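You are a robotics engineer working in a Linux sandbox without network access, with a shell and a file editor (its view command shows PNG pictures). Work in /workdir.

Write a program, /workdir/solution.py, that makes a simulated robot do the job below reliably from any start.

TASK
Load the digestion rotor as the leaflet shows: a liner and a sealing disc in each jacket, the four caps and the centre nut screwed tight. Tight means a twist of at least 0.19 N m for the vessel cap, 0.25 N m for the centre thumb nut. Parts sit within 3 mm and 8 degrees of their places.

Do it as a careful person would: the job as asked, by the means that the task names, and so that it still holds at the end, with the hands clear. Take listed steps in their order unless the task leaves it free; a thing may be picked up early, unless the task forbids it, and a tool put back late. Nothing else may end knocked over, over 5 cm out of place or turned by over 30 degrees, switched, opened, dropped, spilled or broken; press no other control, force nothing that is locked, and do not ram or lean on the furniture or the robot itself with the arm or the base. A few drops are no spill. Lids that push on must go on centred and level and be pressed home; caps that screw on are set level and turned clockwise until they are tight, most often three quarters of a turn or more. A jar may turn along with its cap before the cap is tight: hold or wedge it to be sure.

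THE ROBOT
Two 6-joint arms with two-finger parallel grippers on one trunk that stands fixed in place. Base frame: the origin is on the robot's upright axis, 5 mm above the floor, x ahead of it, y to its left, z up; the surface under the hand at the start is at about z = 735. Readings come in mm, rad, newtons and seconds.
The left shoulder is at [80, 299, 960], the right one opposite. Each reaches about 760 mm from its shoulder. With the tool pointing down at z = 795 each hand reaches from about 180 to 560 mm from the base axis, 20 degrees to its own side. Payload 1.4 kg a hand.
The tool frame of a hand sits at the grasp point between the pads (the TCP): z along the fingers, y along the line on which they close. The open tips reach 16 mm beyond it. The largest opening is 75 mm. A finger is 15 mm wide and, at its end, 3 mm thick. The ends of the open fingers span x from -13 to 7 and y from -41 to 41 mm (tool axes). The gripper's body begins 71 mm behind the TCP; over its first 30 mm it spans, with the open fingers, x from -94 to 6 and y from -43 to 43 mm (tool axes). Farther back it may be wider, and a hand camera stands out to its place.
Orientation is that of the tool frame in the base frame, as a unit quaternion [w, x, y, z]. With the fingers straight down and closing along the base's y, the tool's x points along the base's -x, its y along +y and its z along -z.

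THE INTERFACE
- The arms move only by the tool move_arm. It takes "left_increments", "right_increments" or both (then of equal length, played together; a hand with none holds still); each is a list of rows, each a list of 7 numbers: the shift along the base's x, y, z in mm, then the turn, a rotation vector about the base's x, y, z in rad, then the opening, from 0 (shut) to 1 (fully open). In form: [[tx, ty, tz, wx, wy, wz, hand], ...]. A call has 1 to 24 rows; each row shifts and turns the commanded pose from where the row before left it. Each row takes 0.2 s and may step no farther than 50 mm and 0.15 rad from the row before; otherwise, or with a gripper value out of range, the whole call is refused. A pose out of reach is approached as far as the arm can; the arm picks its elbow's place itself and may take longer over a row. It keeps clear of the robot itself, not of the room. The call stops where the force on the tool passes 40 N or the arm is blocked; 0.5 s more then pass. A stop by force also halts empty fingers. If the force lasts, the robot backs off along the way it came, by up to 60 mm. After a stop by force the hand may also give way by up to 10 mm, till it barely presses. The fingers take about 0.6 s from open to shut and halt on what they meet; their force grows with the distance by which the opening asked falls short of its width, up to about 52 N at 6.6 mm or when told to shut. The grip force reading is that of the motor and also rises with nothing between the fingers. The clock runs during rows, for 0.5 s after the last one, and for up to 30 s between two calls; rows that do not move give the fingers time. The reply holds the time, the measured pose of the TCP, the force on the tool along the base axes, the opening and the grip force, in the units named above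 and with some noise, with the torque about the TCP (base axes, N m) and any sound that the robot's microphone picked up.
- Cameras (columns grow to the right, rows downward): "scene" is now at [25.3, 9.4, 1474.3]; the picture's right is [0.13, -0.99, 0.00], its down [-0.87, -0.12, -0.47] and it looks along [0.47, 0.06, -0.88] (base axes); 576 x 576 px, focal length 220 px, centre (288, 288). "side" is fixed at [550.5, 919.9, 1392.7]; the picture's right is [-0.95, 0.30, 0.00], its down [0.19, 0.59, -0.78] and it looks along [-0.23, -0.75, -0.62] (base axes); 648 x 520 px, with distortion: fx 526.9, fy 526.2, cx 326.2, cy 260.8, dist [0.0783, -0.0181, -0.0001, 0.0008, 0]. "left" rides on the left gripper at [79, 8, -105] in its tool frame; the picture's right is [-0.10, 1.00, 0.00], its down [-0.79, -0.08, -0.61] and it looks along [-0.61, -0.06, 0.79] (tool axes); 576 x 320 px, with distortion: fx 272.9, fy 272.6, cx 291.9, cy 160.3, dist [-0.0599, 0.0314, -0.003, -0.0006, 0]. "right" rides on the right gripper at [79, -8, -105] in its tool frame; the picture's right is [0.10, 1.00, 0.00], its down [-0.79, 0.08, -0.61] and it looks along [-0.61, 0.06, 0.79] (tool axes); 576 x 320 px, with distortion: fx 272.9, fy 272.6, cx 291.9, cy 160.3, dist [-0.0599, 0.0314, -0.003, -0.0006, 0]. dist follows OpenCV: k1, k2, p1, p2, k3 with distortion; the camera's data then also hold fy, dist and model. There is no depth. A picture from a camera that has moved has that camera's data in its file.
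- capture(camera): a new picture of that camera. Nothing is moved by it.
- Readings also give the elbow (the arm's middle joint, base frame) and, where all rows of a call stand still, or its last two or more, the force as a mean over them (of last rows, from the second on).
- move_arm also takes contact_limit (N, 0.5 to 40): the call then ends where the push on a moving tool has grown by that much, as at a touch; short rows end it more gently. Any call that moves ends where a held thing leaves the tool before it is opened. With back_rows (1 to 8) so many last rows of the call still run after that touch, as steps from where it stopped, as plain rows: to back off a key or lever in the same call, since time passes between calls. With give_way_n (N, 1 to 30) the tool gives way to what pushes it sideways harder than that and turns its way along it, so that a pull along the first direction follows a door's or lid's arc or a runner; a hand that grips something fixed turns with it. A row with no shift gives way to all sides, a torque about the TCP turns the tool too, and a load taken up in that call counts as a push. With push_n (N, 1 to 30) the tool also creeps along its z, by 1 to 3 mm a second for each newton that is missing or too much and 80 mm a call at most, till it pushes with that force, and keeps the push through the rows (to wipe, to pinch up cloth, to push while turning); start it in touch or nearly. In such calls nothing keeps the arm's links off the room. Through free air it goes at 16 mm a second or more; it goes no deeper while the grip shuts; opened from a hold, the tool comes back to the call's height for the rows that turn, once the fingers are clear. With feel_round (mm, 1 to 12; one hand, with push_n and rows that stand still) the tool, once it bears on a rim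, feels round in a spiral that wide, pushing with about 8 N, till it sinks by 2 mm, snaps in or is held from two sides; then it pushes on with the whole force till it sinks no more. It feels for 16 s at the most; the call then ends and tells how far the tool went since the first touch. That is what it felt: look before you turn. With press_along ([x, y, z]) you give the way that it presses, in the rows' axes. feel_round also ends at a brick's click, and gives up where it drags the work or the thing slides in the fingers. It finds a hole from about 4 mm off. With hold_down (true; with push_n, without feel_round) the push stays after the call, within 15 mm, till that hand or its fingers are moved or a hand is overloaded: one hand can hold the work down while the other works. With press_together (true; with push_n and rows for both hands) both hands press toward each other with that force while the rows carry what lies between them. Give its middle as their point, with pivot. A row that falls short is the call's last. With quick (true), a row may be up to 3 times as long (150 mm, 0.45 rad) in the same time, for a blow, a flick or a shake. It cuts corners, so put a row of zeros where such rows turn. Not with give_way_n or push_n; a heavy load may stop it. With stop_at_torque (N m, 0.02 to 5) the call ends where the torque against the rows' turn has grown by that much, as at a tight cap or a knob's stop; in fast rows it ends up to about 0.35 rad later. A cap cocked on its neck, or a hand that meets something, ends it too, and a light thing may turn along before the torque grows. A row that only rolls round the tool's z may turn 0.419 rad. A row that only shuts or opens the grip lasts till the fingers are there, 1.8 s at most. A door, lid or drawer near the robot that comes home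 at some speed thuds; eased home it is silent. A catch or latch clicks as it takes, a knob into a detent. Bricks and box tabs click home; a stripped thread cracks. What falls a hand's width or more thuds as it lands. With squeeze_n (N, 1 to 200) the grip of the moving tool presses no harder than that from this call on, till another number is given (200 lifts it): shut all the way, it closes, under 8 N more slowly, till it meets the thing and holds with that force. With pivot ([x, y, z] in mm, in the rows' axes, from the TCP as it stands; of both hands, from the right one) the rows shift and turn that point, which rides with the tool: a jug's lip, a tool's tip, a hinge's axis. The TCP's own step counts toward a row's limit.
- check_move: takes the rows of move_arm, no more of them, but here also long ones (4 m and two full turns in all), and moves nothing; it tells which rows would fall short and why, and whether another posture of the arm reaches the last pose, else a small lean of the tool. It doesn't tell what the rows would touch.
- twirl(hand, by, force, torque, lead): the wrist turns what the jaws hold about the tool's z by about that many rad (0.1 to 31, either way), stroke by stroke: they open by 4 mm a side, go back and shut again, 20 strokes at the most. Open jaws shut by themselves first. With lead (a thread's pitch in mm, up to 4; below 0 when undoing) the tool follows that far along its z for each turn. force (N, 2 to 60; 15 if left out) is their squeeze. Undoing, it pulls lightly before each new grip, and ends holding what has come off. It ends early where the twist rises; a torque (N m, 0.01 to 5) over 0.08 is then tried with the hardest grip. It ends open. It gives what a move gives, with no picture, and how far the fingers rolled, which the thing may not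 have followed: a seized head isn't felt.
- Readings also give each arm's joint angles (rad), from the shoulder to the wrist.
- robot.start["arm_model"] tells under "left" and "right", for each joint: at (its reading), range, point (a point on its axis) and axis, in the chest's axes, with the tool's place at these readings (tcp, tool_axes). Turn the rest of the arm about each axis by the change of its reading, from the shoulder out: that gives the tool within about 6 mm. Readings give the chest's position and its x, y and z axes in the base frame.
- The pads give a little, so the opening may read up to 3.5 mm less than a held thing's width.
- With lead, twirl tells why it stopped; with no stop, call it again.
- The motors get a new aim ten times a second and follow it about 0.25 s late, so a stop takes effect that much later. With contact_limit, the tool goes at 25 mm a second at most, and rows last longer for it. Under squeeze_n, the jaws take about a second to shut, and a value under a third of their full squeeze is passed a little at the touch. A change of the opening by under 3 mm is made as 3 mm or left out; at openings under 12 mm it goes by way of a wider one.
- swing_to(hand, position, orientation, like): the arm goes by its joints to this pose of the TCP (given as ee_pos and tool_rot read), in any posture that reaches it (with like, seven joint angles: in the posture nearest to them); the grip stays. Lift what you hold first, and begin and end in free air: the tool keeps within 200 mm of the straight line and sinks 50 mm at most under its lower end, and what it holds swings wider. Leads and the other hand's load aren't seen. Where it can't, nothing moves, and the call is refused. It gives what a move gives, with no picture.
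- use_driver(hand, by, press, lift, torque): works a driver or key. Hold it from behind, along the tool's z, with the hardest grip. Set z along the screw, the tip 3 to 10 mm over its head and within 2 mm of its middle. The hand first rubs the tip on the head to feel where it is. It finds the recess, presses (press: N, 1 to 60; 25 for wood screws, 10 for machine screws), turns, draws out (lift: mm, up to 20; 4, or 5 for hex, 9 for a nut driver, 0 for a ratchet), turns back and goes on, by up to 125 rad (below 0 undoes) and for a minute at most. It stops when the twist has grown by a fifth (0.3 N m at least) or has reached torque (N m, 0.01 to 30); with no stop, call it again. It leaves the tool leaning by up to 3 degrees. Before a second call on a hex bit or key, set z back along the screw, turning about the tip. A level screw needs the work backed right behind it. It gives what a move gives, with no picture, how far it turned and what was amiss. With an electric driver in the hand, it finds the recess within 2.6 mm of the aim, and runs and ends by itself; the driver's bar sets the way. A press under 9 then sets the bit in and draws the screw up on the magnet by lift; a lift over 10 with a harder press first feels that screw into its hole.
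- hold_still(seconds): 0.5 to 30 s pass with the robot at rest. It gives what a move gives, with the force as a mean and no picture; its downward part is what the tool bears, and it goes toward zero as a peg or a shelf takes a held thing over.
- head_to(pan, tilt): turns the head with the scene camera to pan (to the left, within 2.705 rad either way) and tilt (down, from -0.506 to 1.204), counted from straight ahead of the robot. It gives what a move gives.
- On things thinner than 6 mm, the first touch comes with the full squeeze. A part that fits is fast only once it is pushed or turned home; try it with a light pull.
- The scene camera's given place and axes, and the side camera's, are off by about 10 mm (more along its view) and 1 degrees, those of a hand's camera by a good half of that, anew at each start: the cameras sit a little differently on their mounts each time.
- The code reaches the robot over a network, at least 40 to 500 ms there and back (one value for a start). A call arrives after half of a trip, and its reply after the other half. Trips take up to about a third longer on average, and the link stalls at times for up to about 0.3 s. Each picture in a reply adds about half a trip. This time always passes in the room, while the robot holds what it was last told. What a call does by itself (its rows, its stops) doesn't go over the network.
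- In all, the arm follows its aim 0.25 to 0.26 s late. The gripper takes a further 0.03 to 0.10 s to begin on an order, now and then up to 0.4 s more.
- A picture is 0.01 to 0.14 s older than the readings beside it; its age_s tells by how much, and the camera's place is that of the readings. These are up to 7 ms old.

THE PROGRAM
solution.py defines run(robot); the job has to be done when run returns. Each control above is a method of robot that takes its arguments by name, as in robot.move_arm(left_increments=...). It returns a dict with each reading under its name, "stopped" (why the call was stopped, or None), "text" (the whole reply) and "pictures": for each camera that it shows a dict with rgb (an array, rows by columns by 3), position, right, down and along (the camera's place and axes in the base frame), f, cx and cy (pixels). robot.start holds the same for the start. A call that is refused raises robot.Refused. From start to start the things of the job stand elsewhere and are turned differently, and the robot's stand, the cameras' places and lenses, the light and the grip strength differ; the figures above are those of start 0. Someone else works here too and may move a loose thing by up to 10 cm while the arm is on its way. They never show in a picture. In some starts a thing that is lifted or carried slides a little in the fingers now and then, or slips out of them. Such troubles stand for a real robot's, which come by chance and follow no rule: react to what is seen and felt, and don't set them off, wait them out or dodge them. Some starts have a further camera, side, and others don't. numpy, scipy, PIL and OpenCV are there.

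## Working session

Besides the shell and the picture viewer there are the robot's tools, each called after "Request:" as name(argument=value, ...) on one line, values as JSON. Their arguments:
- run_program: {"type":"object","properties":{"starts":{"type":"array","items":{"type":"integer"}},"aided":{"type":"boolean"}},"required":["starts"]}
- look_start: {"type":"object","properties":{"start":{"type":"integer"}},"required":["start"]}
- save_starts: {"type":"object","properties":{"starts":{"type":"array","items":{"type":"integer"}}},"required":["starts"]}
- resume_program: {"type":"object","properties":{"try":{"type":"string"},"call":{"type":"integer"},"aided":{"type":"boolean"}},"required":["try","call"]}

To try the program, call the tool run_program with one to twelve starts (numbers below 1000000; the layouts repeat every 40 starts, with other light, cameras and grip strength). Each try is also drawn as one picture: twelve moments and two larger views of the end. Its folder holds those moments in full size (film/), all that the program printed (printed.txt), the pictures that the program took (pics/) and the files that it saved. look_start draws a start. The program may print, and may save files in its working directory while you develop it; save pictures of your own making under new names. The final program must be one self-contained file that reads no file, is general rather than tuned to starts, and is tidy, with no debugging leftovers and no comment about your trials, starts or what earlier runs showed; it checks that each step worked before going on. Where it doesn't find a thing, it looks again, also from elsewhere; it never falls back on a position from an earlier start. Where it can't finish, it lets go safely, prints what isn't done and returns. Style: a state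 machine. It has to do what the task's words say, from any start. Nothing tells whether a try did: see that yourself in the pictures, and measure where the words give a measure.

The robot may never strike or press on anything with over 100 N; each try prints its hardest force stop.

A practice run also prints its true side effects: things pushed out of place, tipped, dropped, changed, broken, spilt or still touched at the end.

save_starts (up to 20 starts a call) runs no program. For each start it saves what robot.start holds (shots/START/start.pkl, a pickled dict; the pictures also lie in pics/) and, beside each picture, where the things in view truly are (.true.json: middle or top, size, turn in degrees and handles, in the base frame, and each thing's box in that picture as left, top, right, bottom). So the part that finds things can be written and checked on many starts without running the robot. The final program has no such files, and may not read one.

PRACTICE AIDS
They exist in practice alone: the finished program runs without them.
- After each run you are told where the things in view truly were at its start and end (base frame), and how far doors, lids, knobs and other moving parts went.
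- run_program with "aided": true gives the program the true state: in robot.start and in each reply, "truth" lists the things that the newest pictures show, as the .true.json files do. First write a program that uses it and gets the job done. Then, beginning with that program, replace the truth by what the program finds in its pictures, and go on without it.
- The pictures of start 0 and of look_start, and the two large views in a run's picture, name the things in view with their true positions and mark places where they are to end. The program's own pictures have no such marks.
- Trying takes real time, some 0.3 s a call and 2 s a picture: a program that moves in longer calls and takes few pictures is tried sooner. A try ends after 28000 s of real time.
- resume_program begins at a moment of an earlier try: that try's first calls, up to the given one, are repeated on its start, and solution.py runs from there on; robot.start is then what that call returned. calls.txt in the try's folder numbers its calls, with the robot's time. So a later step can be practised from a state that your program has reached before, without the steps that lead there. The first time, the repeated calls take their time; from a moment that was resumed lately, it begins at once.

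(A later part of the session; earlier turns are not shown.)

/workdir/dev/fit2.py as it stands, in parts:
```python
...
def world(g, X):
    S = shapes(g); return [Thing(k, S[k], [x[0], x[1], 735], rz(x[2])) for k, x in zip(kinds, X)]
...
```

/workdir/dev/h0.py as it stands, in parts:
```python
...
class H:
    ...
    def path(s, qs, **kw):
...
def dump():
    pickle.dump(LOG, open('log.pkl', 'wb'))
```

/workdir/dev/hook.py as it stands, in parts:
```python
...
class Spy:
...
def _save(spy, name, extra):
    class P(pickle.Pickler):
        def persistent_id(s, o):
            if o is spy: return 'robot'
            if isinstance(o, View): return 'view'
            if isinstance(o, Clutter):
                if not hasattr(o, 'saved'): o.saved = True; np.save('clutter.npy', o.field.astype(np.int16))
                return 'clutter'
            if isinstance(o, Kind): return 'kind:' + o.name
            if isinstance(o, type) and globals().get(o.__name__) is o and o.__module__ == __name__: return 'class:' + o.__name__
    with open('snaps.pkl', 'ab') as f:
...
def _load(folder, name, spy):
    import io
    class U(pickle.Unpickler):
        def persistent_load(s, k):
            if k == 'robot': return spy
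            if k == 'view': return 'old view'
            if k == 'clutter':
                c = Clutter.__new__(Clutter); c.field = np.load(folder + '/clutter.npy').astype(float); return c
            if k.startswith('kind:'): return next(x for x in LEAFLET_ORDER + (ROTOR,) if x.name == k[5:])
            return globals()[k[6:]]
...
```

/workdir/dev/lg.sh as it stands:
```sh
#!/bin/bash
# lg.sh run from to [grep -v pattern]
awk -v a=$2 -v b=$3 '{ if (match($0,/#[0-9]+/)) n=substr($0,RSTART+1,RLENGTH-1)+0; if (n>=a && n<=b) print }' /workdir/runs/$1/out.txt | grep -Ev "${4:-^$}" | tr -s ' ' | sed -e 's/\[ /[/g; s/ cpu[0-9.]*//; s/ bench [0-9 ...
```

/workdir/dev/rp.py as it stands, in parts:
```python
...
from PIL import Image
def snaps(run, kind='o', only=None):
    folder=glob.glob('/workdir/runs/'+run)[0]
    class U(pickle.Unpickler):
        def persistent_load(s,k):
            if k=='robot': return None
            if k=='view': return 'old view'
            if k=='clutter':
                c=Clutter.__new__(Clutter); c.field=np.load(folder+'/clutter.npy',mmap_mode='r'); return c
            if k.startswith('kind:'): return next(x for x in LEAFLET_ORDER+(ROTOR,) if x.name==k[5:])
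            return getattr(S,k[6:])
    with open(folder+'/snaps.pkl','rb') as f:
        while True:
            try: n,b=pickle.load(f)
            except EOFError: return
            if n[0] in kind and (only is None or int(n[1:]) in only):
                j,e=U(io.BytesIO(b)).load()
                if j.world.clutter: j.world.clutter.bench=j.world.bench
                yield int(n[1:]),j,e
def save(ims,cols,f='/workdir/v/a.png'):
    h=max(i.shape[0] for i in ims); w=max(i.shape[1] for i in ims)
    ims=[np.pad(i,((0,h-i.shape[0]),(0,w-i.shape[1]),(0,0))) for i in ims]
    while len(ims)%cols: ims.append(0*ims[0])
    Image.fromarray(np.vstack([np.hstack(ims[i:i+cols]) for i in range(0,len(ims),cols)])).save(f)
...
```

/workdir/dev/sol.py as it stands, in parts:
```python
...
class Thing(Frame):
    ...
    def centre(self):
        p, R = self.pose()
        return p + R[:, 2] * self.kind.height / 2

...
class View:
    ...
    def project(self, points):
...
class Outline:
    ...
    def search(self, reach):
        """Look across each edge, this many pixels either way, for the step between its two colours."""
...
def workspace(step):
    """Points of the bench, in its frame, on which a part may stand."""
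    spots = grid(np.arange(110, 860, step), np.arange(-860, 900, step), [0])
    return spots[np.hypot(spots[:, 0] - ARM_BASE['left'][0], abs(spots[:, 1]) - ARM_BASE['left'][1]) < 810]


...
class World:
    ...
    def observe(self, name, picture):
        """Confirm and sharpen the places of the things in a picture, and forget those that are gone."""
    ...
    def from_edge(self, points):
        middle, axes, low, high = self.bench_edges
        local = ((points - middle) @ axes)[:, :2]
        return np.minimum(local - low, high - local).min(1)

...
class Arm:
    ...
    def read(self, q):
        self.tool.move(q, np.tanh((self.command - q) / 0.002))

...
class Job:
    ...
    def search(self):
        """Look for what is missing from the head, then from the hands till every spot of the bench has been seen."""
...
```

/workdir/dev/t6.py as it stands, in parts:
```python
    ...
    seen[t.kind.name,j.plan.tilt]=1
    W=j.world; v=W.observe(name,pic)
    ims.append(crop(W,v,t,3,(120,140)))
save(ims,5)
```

```bash
cd /workdir && dev/lg.sh 036_start48 262 330 " move " | cut -c1-170; ls -la runs/036_start48/snaps.pkl; cat dev/dbg.py
```

```text
== #262 t463 w508 release jacket 1 [587.8 -106.3 751. ] right cost 6.4 tilt 0.60 yaw 0.91 
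== #265 t468 w511 check jacket 1 [586.7 -106. 748.2] right cost 6.4 tilt 0.60 yaw 0.91 
 #266 look right rotor [548.9 -64.6] -1.632 r89 j93 j95 j95 d84 d72 l97 l86
 truth [580.0, -96.0, 795.0] [-5.8 9.9 3.6] yaw 88.0 1.6 tilt 0
 SEATED jacket True 0.3 0.1 -0.7 lean 0.9 sup 0.93
== #266 t468 w513 choose
 #267 look scene rotor [549. -64.7] -1.633 r84 j76 j81 j91 c99 d98 d100 d100 d100 l99 l99 l100 l100 n100
 truth [580.0, -96.0, 795.0] [-5.5 10. 3. ] yaw 88.0 1.7 tilt 0
== #267 t468 w523 approach jacket 4 [521.5 543.1 755.5] left cost 4.6 tilt 0.79 yaw 1.71 [445. -225. 736.]
 #270 look left rotor [549. -64.7] -1.632 j92
 truth [499.0, 586.0, 758.0] [-14.4 7.5 2.5] yaw 9.0 -0.7 tilt 89
== #270 t482 w530 grasp jacket 4 [519.4 538.9 755.5] left cost 4.6 tilt 0.79 yaw 1.71 [445. -225. 736.]
 #272 look left rotor [549. -64.7] -1.632 !j[519. 539.]
 truth [499.0, 586.0, 758.0] [-14.5 7.5 2.4] yaw 9.0 -0.9 tilt 89
== #277 t492 w538 set_down jacket 4 [519.3 539.6 789.1] left cost 4.6 tilt 0.79 yaw 1.71 [445. -225. 736.]
 #280 look left rotor [548.9 -64.5] -1.629 r77 j78 j73 d77 d69 l72 n91 !d[711. -48.]
 held [-3.5 -2.3 5.9] lean 90.3 sup 0.74
 truth [362.0, 71.0, 784.0] [-8. 9.1 1.9] yaw -135.0 0.9 tilt 90
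 #284 look left rotor [548.8 -64.5] -1.626 r80 j77 j69 j85 j89 d73 d75 d50 l66 n95
 truth [363.0, 72.0, 758.0] [-6.8 6.6 1.9] yaw -136.0 0.8 tilt 90
== #284 t505 w554 choose
 #285 look scene rotor [548.9 -64.8] -1.629 r83 s99 j82 j78 j79 c100 c100 c100 c99 d98 d100 l100 l99 l77 n100
 truth [363.0, 72.0, 758.0] [-6.7 6.6 1.9] yaw -136.0 0.8 tilt 90
== #285 t505 w566 approach jacket 4 [342.1 94.3 756. ] left cost 4.2 tilt 0.79 yaw -0.81 [445. -225. 736.4]
 #287 look left rotor [549. -64.6] -1.626 r77 j85 j77 j84 d72 d74 d52 l69 n92
 truth [363.0, 72.0, 758.0] [-6.2 5.6 1.7] yaw -136.0 1.6 tilt 90
== #287 t511 w570 grasp jacket 4 [341.7 95.4 756.1] left cost 4.2 tilt 0.79 yaw -0.81 [445. -225. 736.4]
 #289 look left rotor [548.9 -64.7] -1.625 r74 j82 j64 d75 d68 d71 l90 n72
 truth [363.0, 72.0, 758.0] [-7.4 7.7 2.2] yaw -136.0 1.1 tilt 90
 FLATS True 0.43 0.5
== #292 t519 w578 set_down jacket 4 [341.7 96.5 794. ] left cost 4.2 tilt 0.79 yaw -0.81 [445. -225. 736.4]
 #294 look left rotor [548.8 -64.5] -1.626 r79 j88 j86 d77 d71 d50 l72 n87
 held [1. -0.1 1.2] lean 91.0 sup 0.87
 truth [359.0, 71.0, 785.0] [-7.7 7.9 1.7] yaw -134.0 0.1 tilt 91
 #298 look left rotor [549. -64.5] -1.626 r78 j77 j93 j94 d69 d72 l77 n95
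 truth [363.0, 66.0, 758.0] [-6.6 5.3 1.7] yaw -134.0 0.8 tilt 90
== #298 t526 w587 choose
 #299 look scene rotor [549.1 -64.8] -1.628 r82 s99 j81 j77 j78 c100 c99 c99 c99 d98 d100 l99 l92 l77 n100
 truth [363.0, 66.0, 758.0] [-6.5 5.3 1.7] yaw -134.0 0.8 tilt 90
== #299 t526 w593 approach jacket 4 [341.1 88.9 756.2] left cost 4.2 tilt 0.79 yaw -0.78 [445. -225. 736.5]
 #301 look left rotor [548.6 -64.9] -1.627 r79 j84 j92 j93 d63 d71 d57 l68 n96
 truth [363.0, 66.0, 758.0] [-5.7 5.4 1.5] yaw -134.0 0.8 tilt 90
== #301 t532 w598 grasp jacket 4 [340.3 88.7 756.4] left cost 4.2 tilt 0.79 yaw -0.78 [445. -225. 736.5]
 #303 look left rotor [548.6 -65.1] -1.625 r76 j82 j82 d74 d68 d77 l81 n76
 truth [363.0, 66.0, 758.0] [-7.4 7.6 1.8] yaw -134.0 0.4 tilt 90
 FLATS True 0.42 0.4
== #306 t540 w604 set_down jacket 4 [340. 87.5 793.3] left cost 4.2 tilt 0.79 yaw -0.78 [445. -225. 736.5]
 #308 look left rotor [548.5 -64.9] -1.626 r82 j77 j83 d79 d71 l73 n93 !d[697. -48.]
 held [0.8 -0.1 1. ] lean 90.8 sup 0.84
 truth [360.0, 69.0, 785.0] [-7.2 8.2 1.9] yaw -134.0 0.3 tilt 91
 #312 look left rotor [548.6 -64.9] -1.626 r80 j82 j88 j90 d65 d73 d55 l77 n97
 truth [364.0, 69.0, 758.0] [-6.3 6.5 1.7] yaw -134.0 0.5 tilt 90
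== #312 t547 w611 choose
 #313 look scene rotor [548.9 -65. ] -1.629 r83 s99 j79 j78 j77 c100 c99 c100 c99 d98 d94 l99 l94 l76 n100
 truth [364.0, 69.0, 758.0] [-6.3 6.4 1.7] yaw -134.0 0.5 tilt 90
== #313 t547 w619 approach jacket 4 [341.8 90.6 756.2] left cost 4.2 tilt 0.79 yaw -0.78 [445. -225. 736.5]
 #315 look left rotor [549.2 -64.6] -1.628 r79 j87 j60 j86 j94 d70 d76 l68 n96 !d[706. -50.]
 truth [364.0, 69.0, 758.0] [-6.5 5.8 1.6] yaw -134.0 0.5 tilt 90
== #315 t552 w623 grasp jacket 4 [341.9 91.2 756.3] left cost 4.2 tilt 0.79 yaw -0.78 [445. -225. 736.5]
 #317 look left rotor [549.3 -64.7] -1.626 r77 j76 j80 j82 d72 d67 d71 l82 n79
 truth [364.0, 69.0, 758.0] [-8.1 7.6 1.9] yaw -134.0 0.2 tilt 90
 FLATS True 0.42 0.2
== #320 t561 w630 set_down jacket 4 [341.6 90.5 794.1] left cost 4.2 tilt 0.79 yaw -0.78 [445. -225. 736.5]
 #322 look left rotor [549.1 -64.5] -1.626 r84 j88 j86 d69 d70 l88 n80 !d[705. -50.]
 held [2. -0.1 -0.2] lean 91.1 sup 0.87
 truth [361.0, 70.0, 787.0] [-8. 7.2 2.1] yaw -133.0 0.6 tilt 91
 #326 look left rotor [549. -64.6] -1.626 r80 j93 j86 j91 d67 d73 l74 n97 !d[705. -51.]
 truth [362.0, 67.0, 758.0] [-6.5 6.6 1.7] yaw -134.0 0.9 tilt 90
== #326 t568 w638 choose
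 #327 look scene rotor [549.1 -64.8] -1.628 r82 s99 j82 j78 j80 c100 c100 c100 c99 d98 d97 l99 l91 l62 n100
 truth [362.0, 67.0, 758.0] [-6.4 6.5 1.7] yaw -134.0 0.9 tilt 90
== #327 t568 w652 approach jacket 4 [340. 88.7 756.2] left cost 4.2 tilt 0.79 yaw -0.78 [445. -225. 736.5]
 #329 look left rotor [549.2 -64.5] -1.626 r79 j87 j90 j93 d69 d74 l72 n93 !d[706. -50.]
 truth [362.0, 67.0, 758.0] [-6.6 6.5 1.6] yaw -134.0 0.8 tilt 90
== #329 t574 w657 grasp jacket 4 [340.2 88.7 756.3] left cost 4.2 tilt 0.79 yaw -0.78 [445. -225. 736.5]
-rw-r--r-- 1 agent agent 2541120923 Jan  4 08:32 runs/036_start48/snaps.pkl
"""drawing helpers (development only)"""
import numpy as np, cv2
def overlay(S, W, view, sc=2):
    im=cv2.resize(np.clip(view.rgb,0,255).astype(np.uint8),None,fx=sc,fy=sc,interpolation=cv2.INTER_CUBIC)
    scene=W.located(); labels=[]
    hand=view.camera.parent is not W.head
    outs=[S.Outline.of_thing(view,t,scene) for t in scene if (t.centre()-view.eye)@view.axes[:,2]>20]
    if hand: outs.append(S.Outline.of_fingers(view,view.camera.parent))
    for o in outs:
        if len(o.points)<1: continue
        o.search(2); px=S.Outline.trace(view,o.frame,o.points,o.tangents)[1]; good=(o.trust>0.15)&(abs(o.misses())<1.3)
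        for u,g in zip(px,good): cv2.circle(im,tuple(int(round((v+.5)*sc*16-8)) for v in u),12,(0,255,0) if g else (255,0,255),-1,cv2.LINE_AA,4)
        if hasattr(o.frame,'kind'): labels.append((px.mean(0)*sc,'%s%d%s'%(o.frame.kind.name.split()[-1][0],100*o.support(),'!' if o.frame.seen_in is not view else '')))
    if hand: im=np.ascontiguousarray(im[::-1,::-1])
    for u,t in labels:
        if hand: u=np.array(im.shape[1::-1])-u
        cv2.putText(im,t,(int(u[0])+8,int(u[1])-8),0,.4,(255,255,0),1,cv2.LINE_AA)
    return im
NAMES={'pressure jacket':'jacket','sample liner':'liner','sealing disc':'sealing disc','vessel cap':'cap','rotor shield':'shield'}
```

```bash
cd /workdir && df -h . | tail -1 && cat > dev/st.py <<'EOF'
import sys,re
run,a,b=sys.argv[1],int(sys.argv[2]),int(sys.argv[3]); n=0; out=''
for l in open('/workdir/runs/%s/out.txt'%run):
    m=re.search(r'#(\d+)',l); n=int(m.group(1)) if m else n
    if not a<=n<=b: continue
    w=l.split(); t=re.sub(r'\[ +','[',re.sub(r' +',' ',l.strip())); t=re.sub(r'(\d\d+)\.\d?(?=[ \]])',r'\1',t)
    if l.startswith('=='):
        if w[4] in('approach','drag'): out+='\n'+w[1]+' '+' '.join(t.split()[4:]).replace('approach ','').replace('sealing ','')
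        elif w[4]!='choose': out+=' |'+w[4][:4]
    elif w[:1]==['truth']: out+=' T'+w[-1]
    elif w[:1]==['held']: out+=' h'+w[-3].split('.')[0]
    elif w[:1]==['FLIPPED']: out+=' FLIP'
    elif w[:1]==['FINDHELD']: out+=' H'+w[1][0]
    elif w[:1]==['found'] and w[1]!='missing': out+=' F#%d '%n+t[6:].split('missing')[0].replace('sealing ','')
    elif 'GONE' in l: out+=' GONE'+l.split('GONE')[1].strip()
    elif l.startswith('A move'): out+=' <'+l[27:45]+'>'
print(out)
EOF
python dev/st.py 036_start38 160 580 | cut -c1-260
```

```text
/dev/vda        252G   32G   50G  39% /
 |chec T0 T0
#163 jacket 3 [316 538 752] left cost 4.2 tilt -0.29 yaw 0.70 [355 180 733] T90 |gras T90 |set_ h90 T91 T90 T90
#177 jacket 3 [391 172 752] left cost 4.2 tilt -0.29 yaw -0.24 [355 180 733] T90 |gras T90 |set_ h90 T90 T90 T90
#190 jacket 3 [392 169 752] left cost 4.2 tilt -0.29 yaw -0.26 [355 180 733] T90 |gras T90 |set_ h90 T90 T90 T90
#203 jacket 3 [392 170 752] left cost 4.2 tilt -0.29 yaw -0.28 [355 180 733] T90 |gras T90 |set_ h90 T90 T90 T90
#217 jacket 3 [390 171 752] left cost 4.2 tilt -0.29 yaw -0.26 [355 180 733] T90 |gras T90 |set_ h89 T90 T90 T90
#232 jacket 3 [393 170 752] left cost 4.2 tilt -0.29 yaw -0.28 [355 180 733] T90 |gras T90 |set_ h90 T90 T90 T90
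#246 jacket 3 [394 168 752] left cost 4.1 tilt 0.49 yaw -0.28 [445 -45 733] T90 |gras T90 |set_ h1 T2 T0 T0 |insp T0
#261 jacket 3 [445 -44 733] left cost 0.1 tilt 0.30 yaw -0.26 T0 |gras T0 |carr |alig h0 T1 h0 T0 h0 T0 h0 T0 |inse |rele |chec T0 T0
#289 jacket 1 [579 633 752] left cost 10 tilt 0.49 yaw 1.82 [355 180 733] T90 |gras T90 |set_ h90 T91 T90 T90
#304 jacket 1 [312 192 752] left cost 3.6 tilt -0.39 yaw -0.05 [460 120 733] T90 FLIP GONEd T90 |sear T90 F#309 disc[641 523 -0.] s1.00 lean0  T90
#310 jacket 1 [392 187 753 ] right cost 1.2 tilt -0.39 yaw 3.07 [355 180 733] T90 |gras T90 |set_ h2 T178 T180 GONEc T180 |sear T180 F#329 cap[511 -248 0.] s1.00 lean0  T180
#330 jacket 1 [354 178 734] left cost 1.2 tilt 0.40 yaw -0.13 T180 FLIP T180
#333 jacket 1 [354 180 814] left cost 6.4 tilt -0.69 yaw 1.57 [355 180 734] T180 |sear F#338 jacket[354 179 -0.] s0.75 lean0  T180 F#340 jacket[354 180 80] s1.00 lean180  T180 T180
#343 jacket 1 [354 179 814] left cost 13 tilt -0.69 yaw 1.57 [355 180 734] T180 |sear F#348 jacket[354 179 80] s0.98 lean180  T180 T180
#351 jacket 1 [354 180 814] left cost 20 tilt -0.69 yaw 1.57 [355 180 734] T180 |gras T180 |set_ GONEs h91 T91 T90 T90 |sear T90 F#369 shield[565 5. 0.] s0.95 lean0  T90
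#370 jacket 1 [316 185 754 ] left cost 17 tilt -0.39 yaw 0.06 [460 120 734] T90 FLIP T90
#373 jacket 1 [395 186 754 ] right cost 14 tilt -0.39 yaw 3.12 [355 180 734] T90 FLIP T90
#378 jacket 1 [315 188 754] left cost 18 tilt -0.20 yaw -0.01 [445 420 734] T90 |gras T90 |set_ h92 T90 T90 T90
#394 jacket 1 [449 383 754] left cost 4.6 tilt 0.00 yaw 1.70 [445 420 734] T90 |gras T90 |set_ h92 T90 T90 T90
#407 jacket 1 [449 382 754] left cost 4.5 tilt 0.00 yaw 1.59 [445 420 734] T90 FLIP T90
#410 jacket 1 [447 462 754] left cost 2.6 tilt 0.79 yaw 1.59 [355 180 734] T90 F#412 jacket[449 386 20] s0.80 lean90  T90
#413 jacket 1 [449 385 754] left cost 11 tilt 0.00 yaw 1.58 [445 420 734] T90 |gras T90 |set_ h89 T90 T90 T90
#427 jacket 1 [443 379 754] left cost 11 tilt 0.00 yaw 1.56 [445 420 734] T90 |gras T90 |set_ h90 T90 T90 T90
#442 jacket 1 [443 381 754] left cost 11 tilt 0.00 yaw 1.55 [445 420 734] T90 |gras T90 |set_ h91 T90 T90 T90
#455 jacket 1 [445 381 754] left cost 11 tilt 0.00 yaw 1.58 [445 420 734] T90 |gras T90 |set_ h91 T90 T90 T90
#468 jacket 1 [444 381 754] left cost 11 tilt 0.00 yaw 1.56 [445 420 734] T90 |gras T90 |set_ h91 T90 T90 T90
#482 jacket 1 [444 381 754] left cost 11 tilt 0.00 yaw 1.59 [445 420 734] T90 |gras T90 |set_ h91 T90 T90 T90
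#495 jacket 1 [440 379 754] left cost 11 tilt 0.00 yaw 1.56 [445 420 734] T90 |gras T90 |set_ h91 T90 T90 T90
#510 jacket 1 [442 379 754] left cost 11 tilt 0.00 yaw 1.60 [445 420 734] T90 FLIP T90
#513 jacket 1 [441 459 754] left cost 8.0 tilt 0.69 yaw 1.57 [355 180 734] T90 FLIP T90
#516 jacket 1 [442 379 754] left cost 11 tilt 0.00 yaw 1.59 [445 420 734] T90 FLIP T90
#519 jacket 1 [442 459 754] left cost 8.0 tilt 0.69 yaw 1.56 [355 180 734] T90 FLIP T90
#523 jacket 1 [442 379 754] left cost 18 tilt 0.00 yaw 1.59 [445 420 734] T90 FLIP T90
#527 jacket 1 [442 458 754] left cost 22 tilt 0.69 yaw 1.56 [355 180 734] T90 FLIP T90
#531 drag jacket 1 [442 378 754] left cost 25 tilt 0.00 yaw 0.34 [399 376 774] T90 T91 T91 T91 T91 T91 T90 T90
#549 jacket 1 [415 342 754 ] left cost 0.1 tilt -0.39 yaw 1.56 [460 105 734] T90 FLIP T90
#553 jacket 1 [417 422 753] left cost 9.7 tilt 0.69 yaw 1.56 [355 180 734] T90 FLIP T90
#557 jacket 1 [415 344 754] left cost 14 tilt -0.39 yaw 1.56 [460 105 734] T90 |gras T90 |set_ h2 T2 T0 T0 |insp T0
#573 jacket 1 [461 105 735] left cost 0.2 tilt 0.40 yaw -0.39 T0 |gras T0 |carr
```

```bash
cd /workdir/dev && python - <<'EOF'
s=open('hook.py').read()
s=s.replace("""            if isinstance(o, Kind): return 'kind:' + o.name
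""","""            if o is spy.job.world.spots: return 'spots'
            if isinstance(o, Kind): return 'kind:' + o.name
""")
open('hook.py','w').write(s)
s=open('rp.py').read()
s=s.replace("""            if k=='view': return 'old view'
""","""            if k=='view': return 'old view'
            if k=='spots': return None
""").replace("""                yield int""","""                W=j.world
                if W.spots is None:
                    if 'sp' not in cache and W.bench_edges: sp=workspace(2.7); cache['sp']=sp[W.from_edge(sp)>-50]
                    W.spots=cache.get('sp',None) if W.bench_edges else workspace(2.7)
                yield int""").replace("    class U(","    cache={}\n    class U(")
open('rp.py','w').write(s)
EOF
cat > shrink.py <<'EOF'
from rp import *
import os
for d in sorted(glob.glob('/workdir/runs/036*')):
    with open(d+'/snaps2.pkl','wb') as f, open(d+'/snaps.pkl','rb') as g:
        for n,j,e in snaps(os.path.basename(d),'os'):
            class P(pickle.Pickler):
                def persistent_id(s,o):
                    if o is j.world.spots: return 'spots'
                    if isinstance(o,Clutter): return 'clutter'
                    if isinstance(o,Kind): return 'kind:'+o.name
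                    if isinstance(o,type) and getattr(S,o.__name__,None) is o and o.__module__=='hooked': return 'class:'+o.__name__
            b=io.BytesIO(); P(b).dump((j,e)); pickle.dump((('s' if isinstance(e,str) else 'o')+'%04d'%n,b.getvalue()),f)
    os.replace(d+'/snaps2.pkl',d+'/snaps.pkl')
EOF
time python shrink.py; du -sh ../runs; python - <<'EOF'
from rp import *
for n,j,(name,pic,a,k,truth) in snaps('036_start38','o',[512]):
    print(truth[0])
EOF
sed -n 150,280p ../src/40_view.py
```

```text
30G	../runs
        return (filled - 0.8 * spilt) * ramp(visible, 0.15, 0.6)


class Outline:
    """Points on the visible edges of a frame, and where a view shows these edges."""

    def __init__(self, view, frame, points, tangents, colours, darker):
        self.view, self.frame, self.points, self.tangents = view, frame, points, tangents
        self.colours, self.darker = colours, darker
        self.found, self.normals, self.trust = np.zeros((len(points), 2)), None, np.zeros(len(points))

    @staticmethod
    def trace(view, frame, points, tangents):
        p, R = frame.pose()
        placed = points @ R.T + p
        pixels = view.project(placed)
        along = unit(view.project(placed + 0.2 * tangents @ R.T) - pixels)
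        return placed, pixels, np.c_[along[:, 1], -along[:, 0]]

    @classmethod
    def of_thing(cls, view, thing, scene):
        """The outline of a thing together with all that sits on it."""
        pieces = []
        for member in (other for other in scene if other.rides_on(thing)):
            (p, R), (at, axes) = member.pose(), member.pose_in(thing)
            for solid in member.kind.solids:
                corners, points, tangents = solid.outline((view.eye - p) @ R)
                pieces.append((corners @ axes.T + at, points @ axes.T + at, tangents @ axes.T))
        corners, points, tangents = (np.vstack(column) for column in zip(*pieces))
        placed, pixels, normals = cls.trace(view, thing, corners, tangents)
        mask = view.covered if thing.parent is view.camera.parent else view.hidden
        index = np.flatnonzero(view.sample(mask, pixels, 1.0) < 0.5)
        if not len(index):
            return cls(view, thing, points[index], tangents[index], np.zeros((0, 2), int), np.zeros(0))
        probes = pixels[index, None] + np.array([-2, -0.3, 0.3, 2])[:, None] * normals[index, None]
        depth, colour, face = (column.reshape(-1, 4) for column in cast(scene, view.eye, view.rays(probes)))
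        nearer, slack = norm(placed[index] - view.eye)[:, None] - depth[:, 1:3], 2 + 2 * view.mm_per_pixel(placed[index])
        bore, alike = face == BORE, colour[:, :-1] == colour[:, 1:]
        darker = (bore[:, 2:].all(1) * 1.0 - bore[:, :2].all(1)) * (bore[:, 1] != bore[:, 2]) * alike[:, 1]
        clean = ((alike == [True, False, True]).all(1) | (darker != 0)) & (nearer.max(1) < 9 + slack) & (nearer.min(1) < slack)
        return cls(view, thing, points[index[clean]], tangents[index[clean]], colour[clean, 1:3], darker[clean])

    @classmethod
    def of_fingers(cls, view, tool):
        points, tangents, outward = [], [], []
        for sign in (1, -1):
            for a, b, side in FINGER_OUTLINES:
                line = (np.linspace(a, b, 10) + [0, tool.gap / 2, 0]) * [1, sign, 1]
                points.append(line)
                tangents.append(np.tile(unit(line[1] - line[0]), (10, 1)))
                outward.append(np.tile([0, sign * side, 0], (10, 1)))
        points, tangents = np.vstack(points), np.vstack(tangents)
        _, pixels, normals = cls.trace(view, tool, points, tangents)
        beside = cls.trace(view, tool, points + np.vstack(outward), tangents)[1]
        leaving = ((beside - pixels) * normals).sum(1) > 0
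        colours = np.where(leaving[:, None], [BLACK, OTHER], [OTHER, BLACK])
        return cls(view, tool, points, tangents, colours, np.where(leaving, -1.0, 1.0))

    def quality(self, step, before, after):
        """How well a step in colour between two pixels suits each edge; the edges run along the first axis."""
        like = np.zeros((2, 2) + before.shape[:-1])
        for side in (0, 1):
            for colour in set(self.colours[:, side]) - {OTHER}:
                rows = self.colours[:, side] == colour
                like[side][:, rows] = self.view.sample(self.view.likeness[colour], np.array([before[rows], after[rows]]))
        first, second = self.colours[:, :1], self.colours[:, 1:]
        fits_before = np.where(first == OTHER, 1 - 0.75 * like[1, 0], 0.15 + 0.85 * like[0, 0])
        fits_after = np.where(second == OTHER, 1 - 0.75 * like[0, 1], 0.15 + 0.85 * like[1, 1])
        fits = np.where(first == second, 0.6 * np.maximum(fits_before, fits_after), fits_before * fits_after)
        return ramp(norm(step), 0.35, 1.6) * fits * (self.darker[:, None] * step.sum(-1) <= 0)

    def scan(self, shifts, blur):
        """How well the outline suits the view, give or take so many pixels, after each of these shifts."""
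        view = self.view
        placed, _, normals = self.trace(view, self.frame, self.points, self.tangents)
        pixels = view.project(placed[:, None] + shifts)
        before, after = pixels - blur * normals[:, None], pixels + blur * normals[:, None]
        step = np.sqrt(view.sample(view.rgb, after) + 10) - np.sqrt(view.sample(view.rgb, before) + 10)
        return self.quality(step, before, after).mean(0)

    def search(self, reach):
        """Look across each edge, this many pixels either way, for the step between its two colours."""
        view = self.view
        _, pixels, normals = self.trace(view, self.frame, self.points, self.tangents)
        offsets = np.arange(-reach - 2.5, reach + 2.51, 0.5)
        lines = pixels[:, None] + offsets[:, None] * normals[:, None]
        along = np.c_[-normals[:, 1], normals[:, 0]][:, None]
        profile = np.sqrt(sum(view.sample(view.rgb, lines + k * along) for k in (-1, 0, 1)) / 3 + 10)
        step = profile[:, 6:-2] - profile[:, 2:-6]
        strength = norm(step)
        quality = self.quality(step, lines[:, :-8], lines[:, 8:])[:, 1:-1]
        quality *= (strength[:, 1:-1] >= strength[:, 2:]) & (strength[:, 1:-1] > strength[:, :-2])
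        offsets = offsets[5:-5]
        best = (quality * np.sqrt(np.minimum(strength[:, 1:-1], 4)) * np.exp(-0.5 * (offsets / reach) ** 2)).argmax(1)
        rows = np.arange(len(best))
        a, b, c = (strength[rows, best + k] for k in range(3))
        shift = offsets[best] + np.clip(0.25 * (a - c) / np.minimum(a - 2 * b + c, -1e-6), -0.25, 0.25)
        self.found, self.normals = pixels + shift[:, None] * normals, normals
        self.trust = ramp(quality[rows, best], 0.05, 0.5)

    def misses(self):
        p, R = self.frame.pose()
        return ((self.found - self.view.project(self.points @ R.T + p)) * self.normals).sum(1)

    def slopes(self):
        """How far each edge moves in the picture with a shift or turn of the frame against the camera."""
        p, R = self.frame.pose()
        placed = self.points @ R.T + p
        moved = self.view.project(placed[:, None] + 0.01 * EYE) - self.view.project(placed)[:, None]
        by_shift = (moved * self.normals[:, None]).sum(-1) / 0.01
        return np.c_[by_shift, np.cross(placed, by_shift)]

    def support(self):
        """The share of the outline that the view bears out."""
        return float(np.mean(np.minimum(1, 2.5 * self.trust) * ramp(abs(self.misses()), 1.8, 0.9)))

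    def correct(self, prior, change, tolerance):
        """One round of the iterated Kalman update. Returns the change from the prior and the new covariance."""
        belief, view = self.frame.belief, self.view
        misses, slopes = self.misses(), self.slopes()
        weights = self.trust / (1 + (misses / tolerance) ** 2) ** 2
        weights = weights / (0.45 ** 2 * (1 + weights.sum() / 15))
        relative = self.frame.motions() - view.camera.motions()
        information, spread = slopes.T * weights @ slopes, belief.cov @ relative.T
        gain = spread @ np.linalg.inv(np.eye(6) + information @ relative @ spread)
        change = gain @ (slopes.T @ (weights * misses) + information @ relative @ change)
        belief.set_means(prior, change)
        view.eye, view.axes = view.camera.pose()
        learnt = gain @ information @ spread.T
        return change, belief.cov - (learnt + learnt.T) / 2Traceback (most recent call last):
  File "/workdir/dev/shrink.py", line 5, in <module>
    for n,j,e in snaps(os.path.basename(d),'os'):
                 ~~~~~^^^^^^^^^^^^^^^^^^^^^^^^^^
  File "/workdir/dev/rp.py", line 22, in snaps
    j,e=U(io.BytesIO(b)).load()
        ~~~~~~~~~~~~~~~~~~~~~^^
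  File "/workdir/dev/rp.py", line 16, in persistent_load
    return getattr(S,k[6:])
AttributeError: module 'hooked' has no attribute '_Dropper'

real	0m0.678s
user	0m0.434s
sys	0m0.092s
Traceback (most recent call last):
  File "<stdin>", line 2, in <module>
  File "/workdir/dev/rp.py", line 22, in snaps
    j,e=U(io.BytesIO(b)).load()
        ~~~~~~~~~~~~~~~~~~~~~^^
  File "/workdir/dev/rp.py", line 16, in persistent_load
    return getattr(S,k[6:])
AttributeError: module 'hooked' has no attribute '_Dropper'
```

```bash
cd /workdir/dev && sed -i 's/^def snaps(run/class _Dropper: pass\n_Dropper.__module__="hooked"; S._Dropper=_Dropper\ndef snaps(run/' rp.py && time python shrink.py; du -sh ../runs; python - <<'EOF'
from rp import *
for n,j,(name,pic,a,k,truth) in snaps('036_start38','o',[512]):
    print(truth[0])
EOF
```

```text
11G	../runs
{'name': 'pressure jacket', 'centre': [438.0, 417.0, 756.0], 'size': [38.0, 40.0, 80.0], 'yaw': -179.0, 'tilt': 90, 'foot_top_z': [733.0, 778.0]}
real	0m27.564s
user	0m16.540s
sys	0m7.586s
```

```bash
cd /workdir/dev && du -sh ../runs/036_start48/* | sort -h | tail -3; cat >> rp.py <<'EOF'
def raw(W,v,c,sc=2,size=(130,150),gamma=.7):
    im=np.clip(v.rgb,0,255).astype(np.uint8); c=v.project(c)
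    if v.camera.parent is not W.head: im=im[::-1,::-1]; c=np.array([v.width,v.height])-1-c
    im=np.pad(im,((500,500),(500,500),(0,0))); x,y=np.clip(c,-300,800).astype(int)+500
    im=cv2.resize(im[y-size[1]//2:y+size[1]//2,x-size[0]//2:x+size[0]//2],None,fx=sc,fy=sc,interpolation=cv2.INTER_CUBIC)
    return (255*(im/255)**gamma).astype(np.uint8)
def label(im,t):
    im=np.ascontiguousarray(im); cv2.putText(im,t,(3,12),0,.45,(255,255,0),1,cv2.LINE_AA); return im
EOF
cat > r1.py <<'EOF'
from rp import *
ims=[]
for run,ns in eval(sys.argv[1]):
  for n,j,(name,pic,a,k,truth) in snaps(run,'o',ns):
    W=j.world; p=j.plan.part; c=p.centre() if p.parent else p.centre()+W.bench.p; v=W.observe(name,pic)
    ims.append(label(raw(W,v,c),'%s %d %.2f'%(run[-2:],n,p.support)))
save(ims,6)
EOF
python r1.py "[('036_start38',[306,312,313,332,335,345,372,375,376,377,409,412,512,515,552])]"
```

```text
2.5M	../runs/036_start48/clutter.npy
153M	../runs/036_start48/pics
549M	../runs/036_start48/snaps.pkl
```

View /workdir/v/a.png

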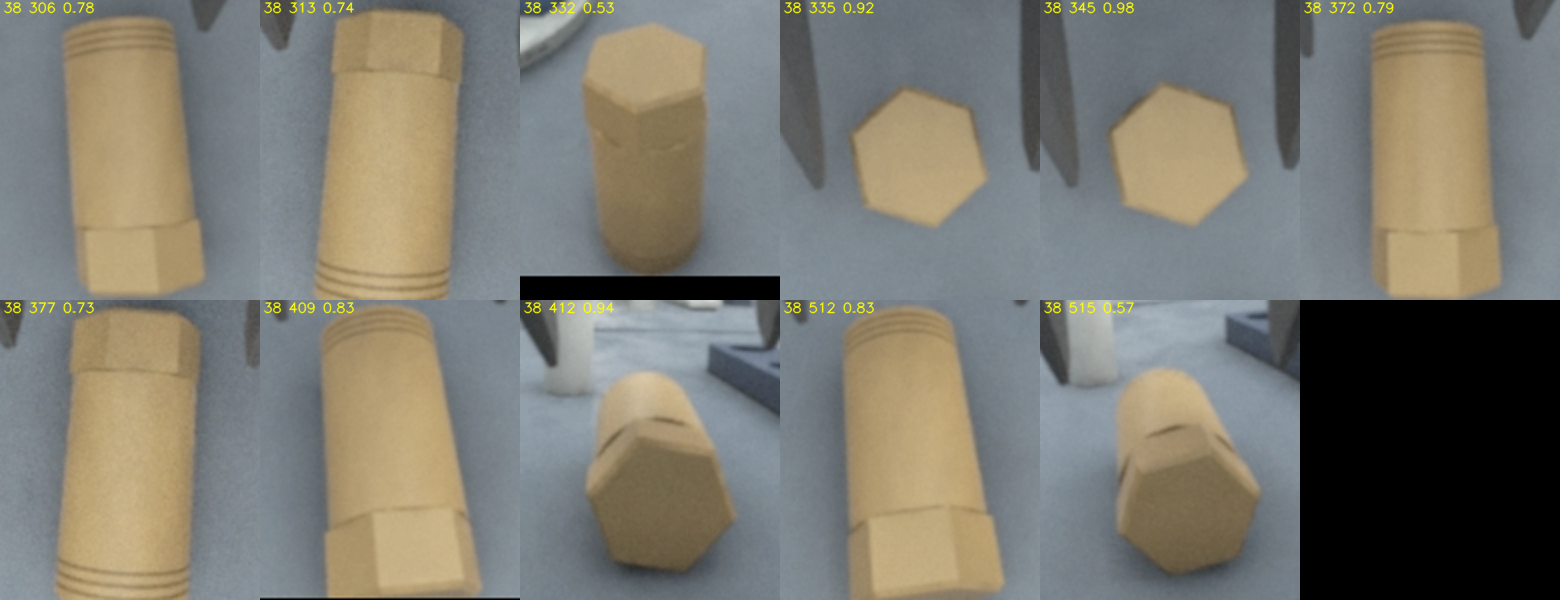

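```bash
cd /workdir && python dev/st.py 036_start38 745 965 | cut -c1-200; python dev/st.py 036_start50 390 490 | cut -c1-250;  python dev/st.py 036_start39 518 545 | cut -c1-250; python dev/st.py 036_start39 940 1165 | cut -c1-300
```

```text
 |chec T0 T0
#749 liner 14 [346 372 749] left cost 4.2 tilt 0.00 yaw 0.54 [355 180 734] T87 |gras T87 |set_ h89 T89 T88 GONEd T88 |sear T88 F#764 disc[641 522 -0.] s1.00 lean0  T88
#765 liner 14 [385 163 750] left cost 4.2 tilt 0.00 yaw -0.24 [355 180 734] T88 |gras T88 <TESTDROP the held > |reco |sear F#777 liner[385 164 16] s0.87 lean90  T87 T87
#780 liner 14 [384 163 750] left cost 4.2 tilt 0.00 yaw -0.26 [355 180 734] T87 |gras T87 |set_ h88 T88 T87 T87
#793 liner 14 [388 173 750] left cost 4.2 tilt 0.00 yaw -0.26 [355 180 734] T87 |gras T87 |set_ h87 T87 T87 T87
#806 liner 14 [386 172 750] left cost 4.2 tilt 0.00 yaw -0.25 [355 180 734] T87 |gras T87 |set_ h87 T87 T87 T87
#820 liner 14 [386 172 750] left cost 4.2 tilt 0.00 yaw -0.25 [355 180 734] T87 |gras T87 |set_ h88 T88 T87 T87
#835 liner 14 [387 171 750] left cost 4.2 tilt 0.00 yaw -0.25 [355 180 734] T87 |gras T87 |set_ h87 T87 T87 T87
#848 liner 14 [387 172 750] left cost 4.2 tilt 0.00 yaw -0.24 [355 180 734] T87 |gras T87 |set_ h87 T87 T87 T87
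#862 liner 14 [387 171 750] left cost 4.2 tilt 0.00 yaw -0.28 [355 180 734] T87 |gras T87 |set_ h87 T87 T87 T87
#875 liner 14 [387 172 750] left cost 4.2 tilt 0.00 yaw -0.25 [355 180 734] T87 |gras T87 |set_ h87 T87 T87 T87
#888 liner 14 [386 170 750] left cost 4.2 tilt 0.00 yaw -0.25 [355 180 734] T87 |gras T87 |set_ h87 T87 T87 T87
#902 liner 14 [389 178 750] left cost 4.0 tilt 0.49 yaw -0.29 [325 360 734] T87 |gras T87 |set_ h1 T3 T0 GONEd T0 |sear T0 F#919 disc[641 522 -0.] s1.00 lean0  T0
#920 liner 14 [324 361 734] left cost 0.1 tilt 0.40 yaw 0.26 T0 |gras T0 |carr |alig h0 T1 h0 T0 h0 T0 h0 T0 |inse |rele |chec T0 T0
#945 liner 15 [408 772 750] left cost 4.4 tilt 0.79 yaw 0.98 [415 390 734] T87 |gras T87 |set_ h91 T88 T87 GONEd T87 |sear T87 F#962 disc[641 522 -0.] s1.00 lean0  T87
#963 liner 15 [389 363 750] left cost 1.8 tilt -0.39 yaw 0.87 [460 120 734] T87 |gras
 h0 T0 |inse |rele |chec T0 T0
#398 disc 9 [234 -57 735] left cost 0.1 tilt 0.40 yaw -1.44 GONEd |sear F#404 disc[252 36 -0.] s1.00 lean0  T0
#405 disc 11 [264 120 735] left cost 0.1 tilt 0.40 yaw -1.18 T0 |gras T0 |carr <TESTDROP the held > |reco |sear F#419 disc[305 89 0.] s0.85 lean0  T180 T180
#422 disc 11 [306 91 735] left cost 0.1 tilt 0.50 yaw -1.18 T180 |sear F#427 disc[305 89 0.] s0.85 lean0  T180 T180
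#430 disc 9 [251 35 735] right cost 1.0 tilt 0.40 yaw 1.31 T0 |gras T0 |carr <TESTDROP the held > |reco |sear F#445 disc[309 96 0.] s0.77 lean0  T56 F#448 disc[311 94 -0.] s0.86 lean0  T56 F#450 disc[315 90 -0.] s0.83 lean0  GONEd T56 F#452 disc[297 
#456 disc 11 [296 66 737] right cost 0.1 tilt 0.40 yaw 1.18 GONEd T56 |gras T56 |carr |alig h31 T56 |carr |alig h2 T26 h2 T24 h1 T23 h1 T22 |inse |alig h0 T21 h0 T21 |inse |rele |chec T0 GONEc T0 |sear T0 F#490 cap[503 -364 -0.] s1.00 lean0 
 T180 T180
#519 disc 11 [490 209 728] left cost 1.0 tilt 0.40 yaw -0.26 T0 |gras T0 |carr <TESTDROP the held > |reco |sear F#534 disc[456 253 0.] s0.88 lean0  T180 T180
#537 disc 12 [402 307 728] left cost 0.0 tilt 0.40 yaw 0.00 T180 FLIP T180
#540 disc 11 [456 253 728] left cost 0.0 tilt 0.40 yaw -0.13 T180 FLIP T180
#543 drag disc 11 [462 254 746] left cost 25 tilt 0.00 yaw -0.15 [402 254 746] T180

#946 disc 12 [339 296 721 ] left cost 1.0 tilt 0.40 yaw -0.13 T180 |gras T180 |carr |alig h1 T176 h0 T178 HF |set_ h0 T178 GONEd |sear F#968 disc[333 2. 0.] s0.87 lean0 
#1084 disc 11 [334 1.8 727] right cost 0.1 tilt 0.30 yaw 0.79 T180 FLIP T180 |sear F#1091 disc[361 332 0.] s0.90 lean0 disc[317 9. 30] s0.78 lean42  T180 F#1094 disc[364 337 21] s0.95 lean179  T180 T180 T180
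#1099 disc 12 [335 7.6 721] right cost 10 tilt 0.10 yaw 1.95 [325 90 728] T180 |gras T180 |set_ h3 T153 T180 T180
#1115 disc 12 [340 1.8 728] right cost 0.1 tilt 0.30 yaw 0.79 T180 FLIP T180 |sear F#1125 disc[347 6. -9.] s0.81 lean19  F#1135 disc[366 339 -11] s0.85 lean4  T180
#1136 disc 12 [366 338 717] left cost 3.3 tilt -0.20 yaw 0.00 T180 |gras T180 |carr |alig h0 T180 h0 T179 h0 T179 |inse |rele |chec T180 T180
#1163 disc 11 [344 4.2 719] right cost 1.1 tilt 0.30 yaw 0.79
```

```bash
cd /workdir; ls; wc -l src/*.py; cat build.sh; ls runs | tail -30
```

```text
build.sh
dev
mont.py
pics
runs
shots
solution.py
src
start0
tools_sum.py
v
   208 src/10_geometry.py
   135 src/20_belief.py
   141 src/30_things.py
   279 src/40_view.py
   424 src/50_world.py
   340 src/60_plan.py
   155 src/70_arm.py
   637 src/80_job.py
  2319 total
#!/bin/bash
# [T=dev/test file] ./build.sh [UNTIL expr] [RESUME tuple]
cd /workdir
cat src/*.py > dev/sol.py
( echo "import os; os.environ['OMP_NUM_THREADS']='1'; os.environ['OPENBLAS_NUM_THREADS']='1'"; cat dev/sol.py dev/dbg.py $T; echo "UNTIL='''${1:-False}'''"; echo "RESUME=${2:-None}"; echo "SNAP=True"; cat dev/hook.py ) > solution.py
[ -z "$T" ] && cp solution.py dev/hooked.py
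true
032_start147
032_start148
032_start149
032_start150
032_start151
032_start152
032_start153
032_start155
033_start153
033_start155
033_start84
034_start153
034_start155
034_start37
034_start84
035_start155
035_start37
035_start84
036_start146
036_start37
036_start38
036_start39
036_start44
036_start45
036_start46
036_start47
036_start48
036_start50
036_start51
036_start52
```

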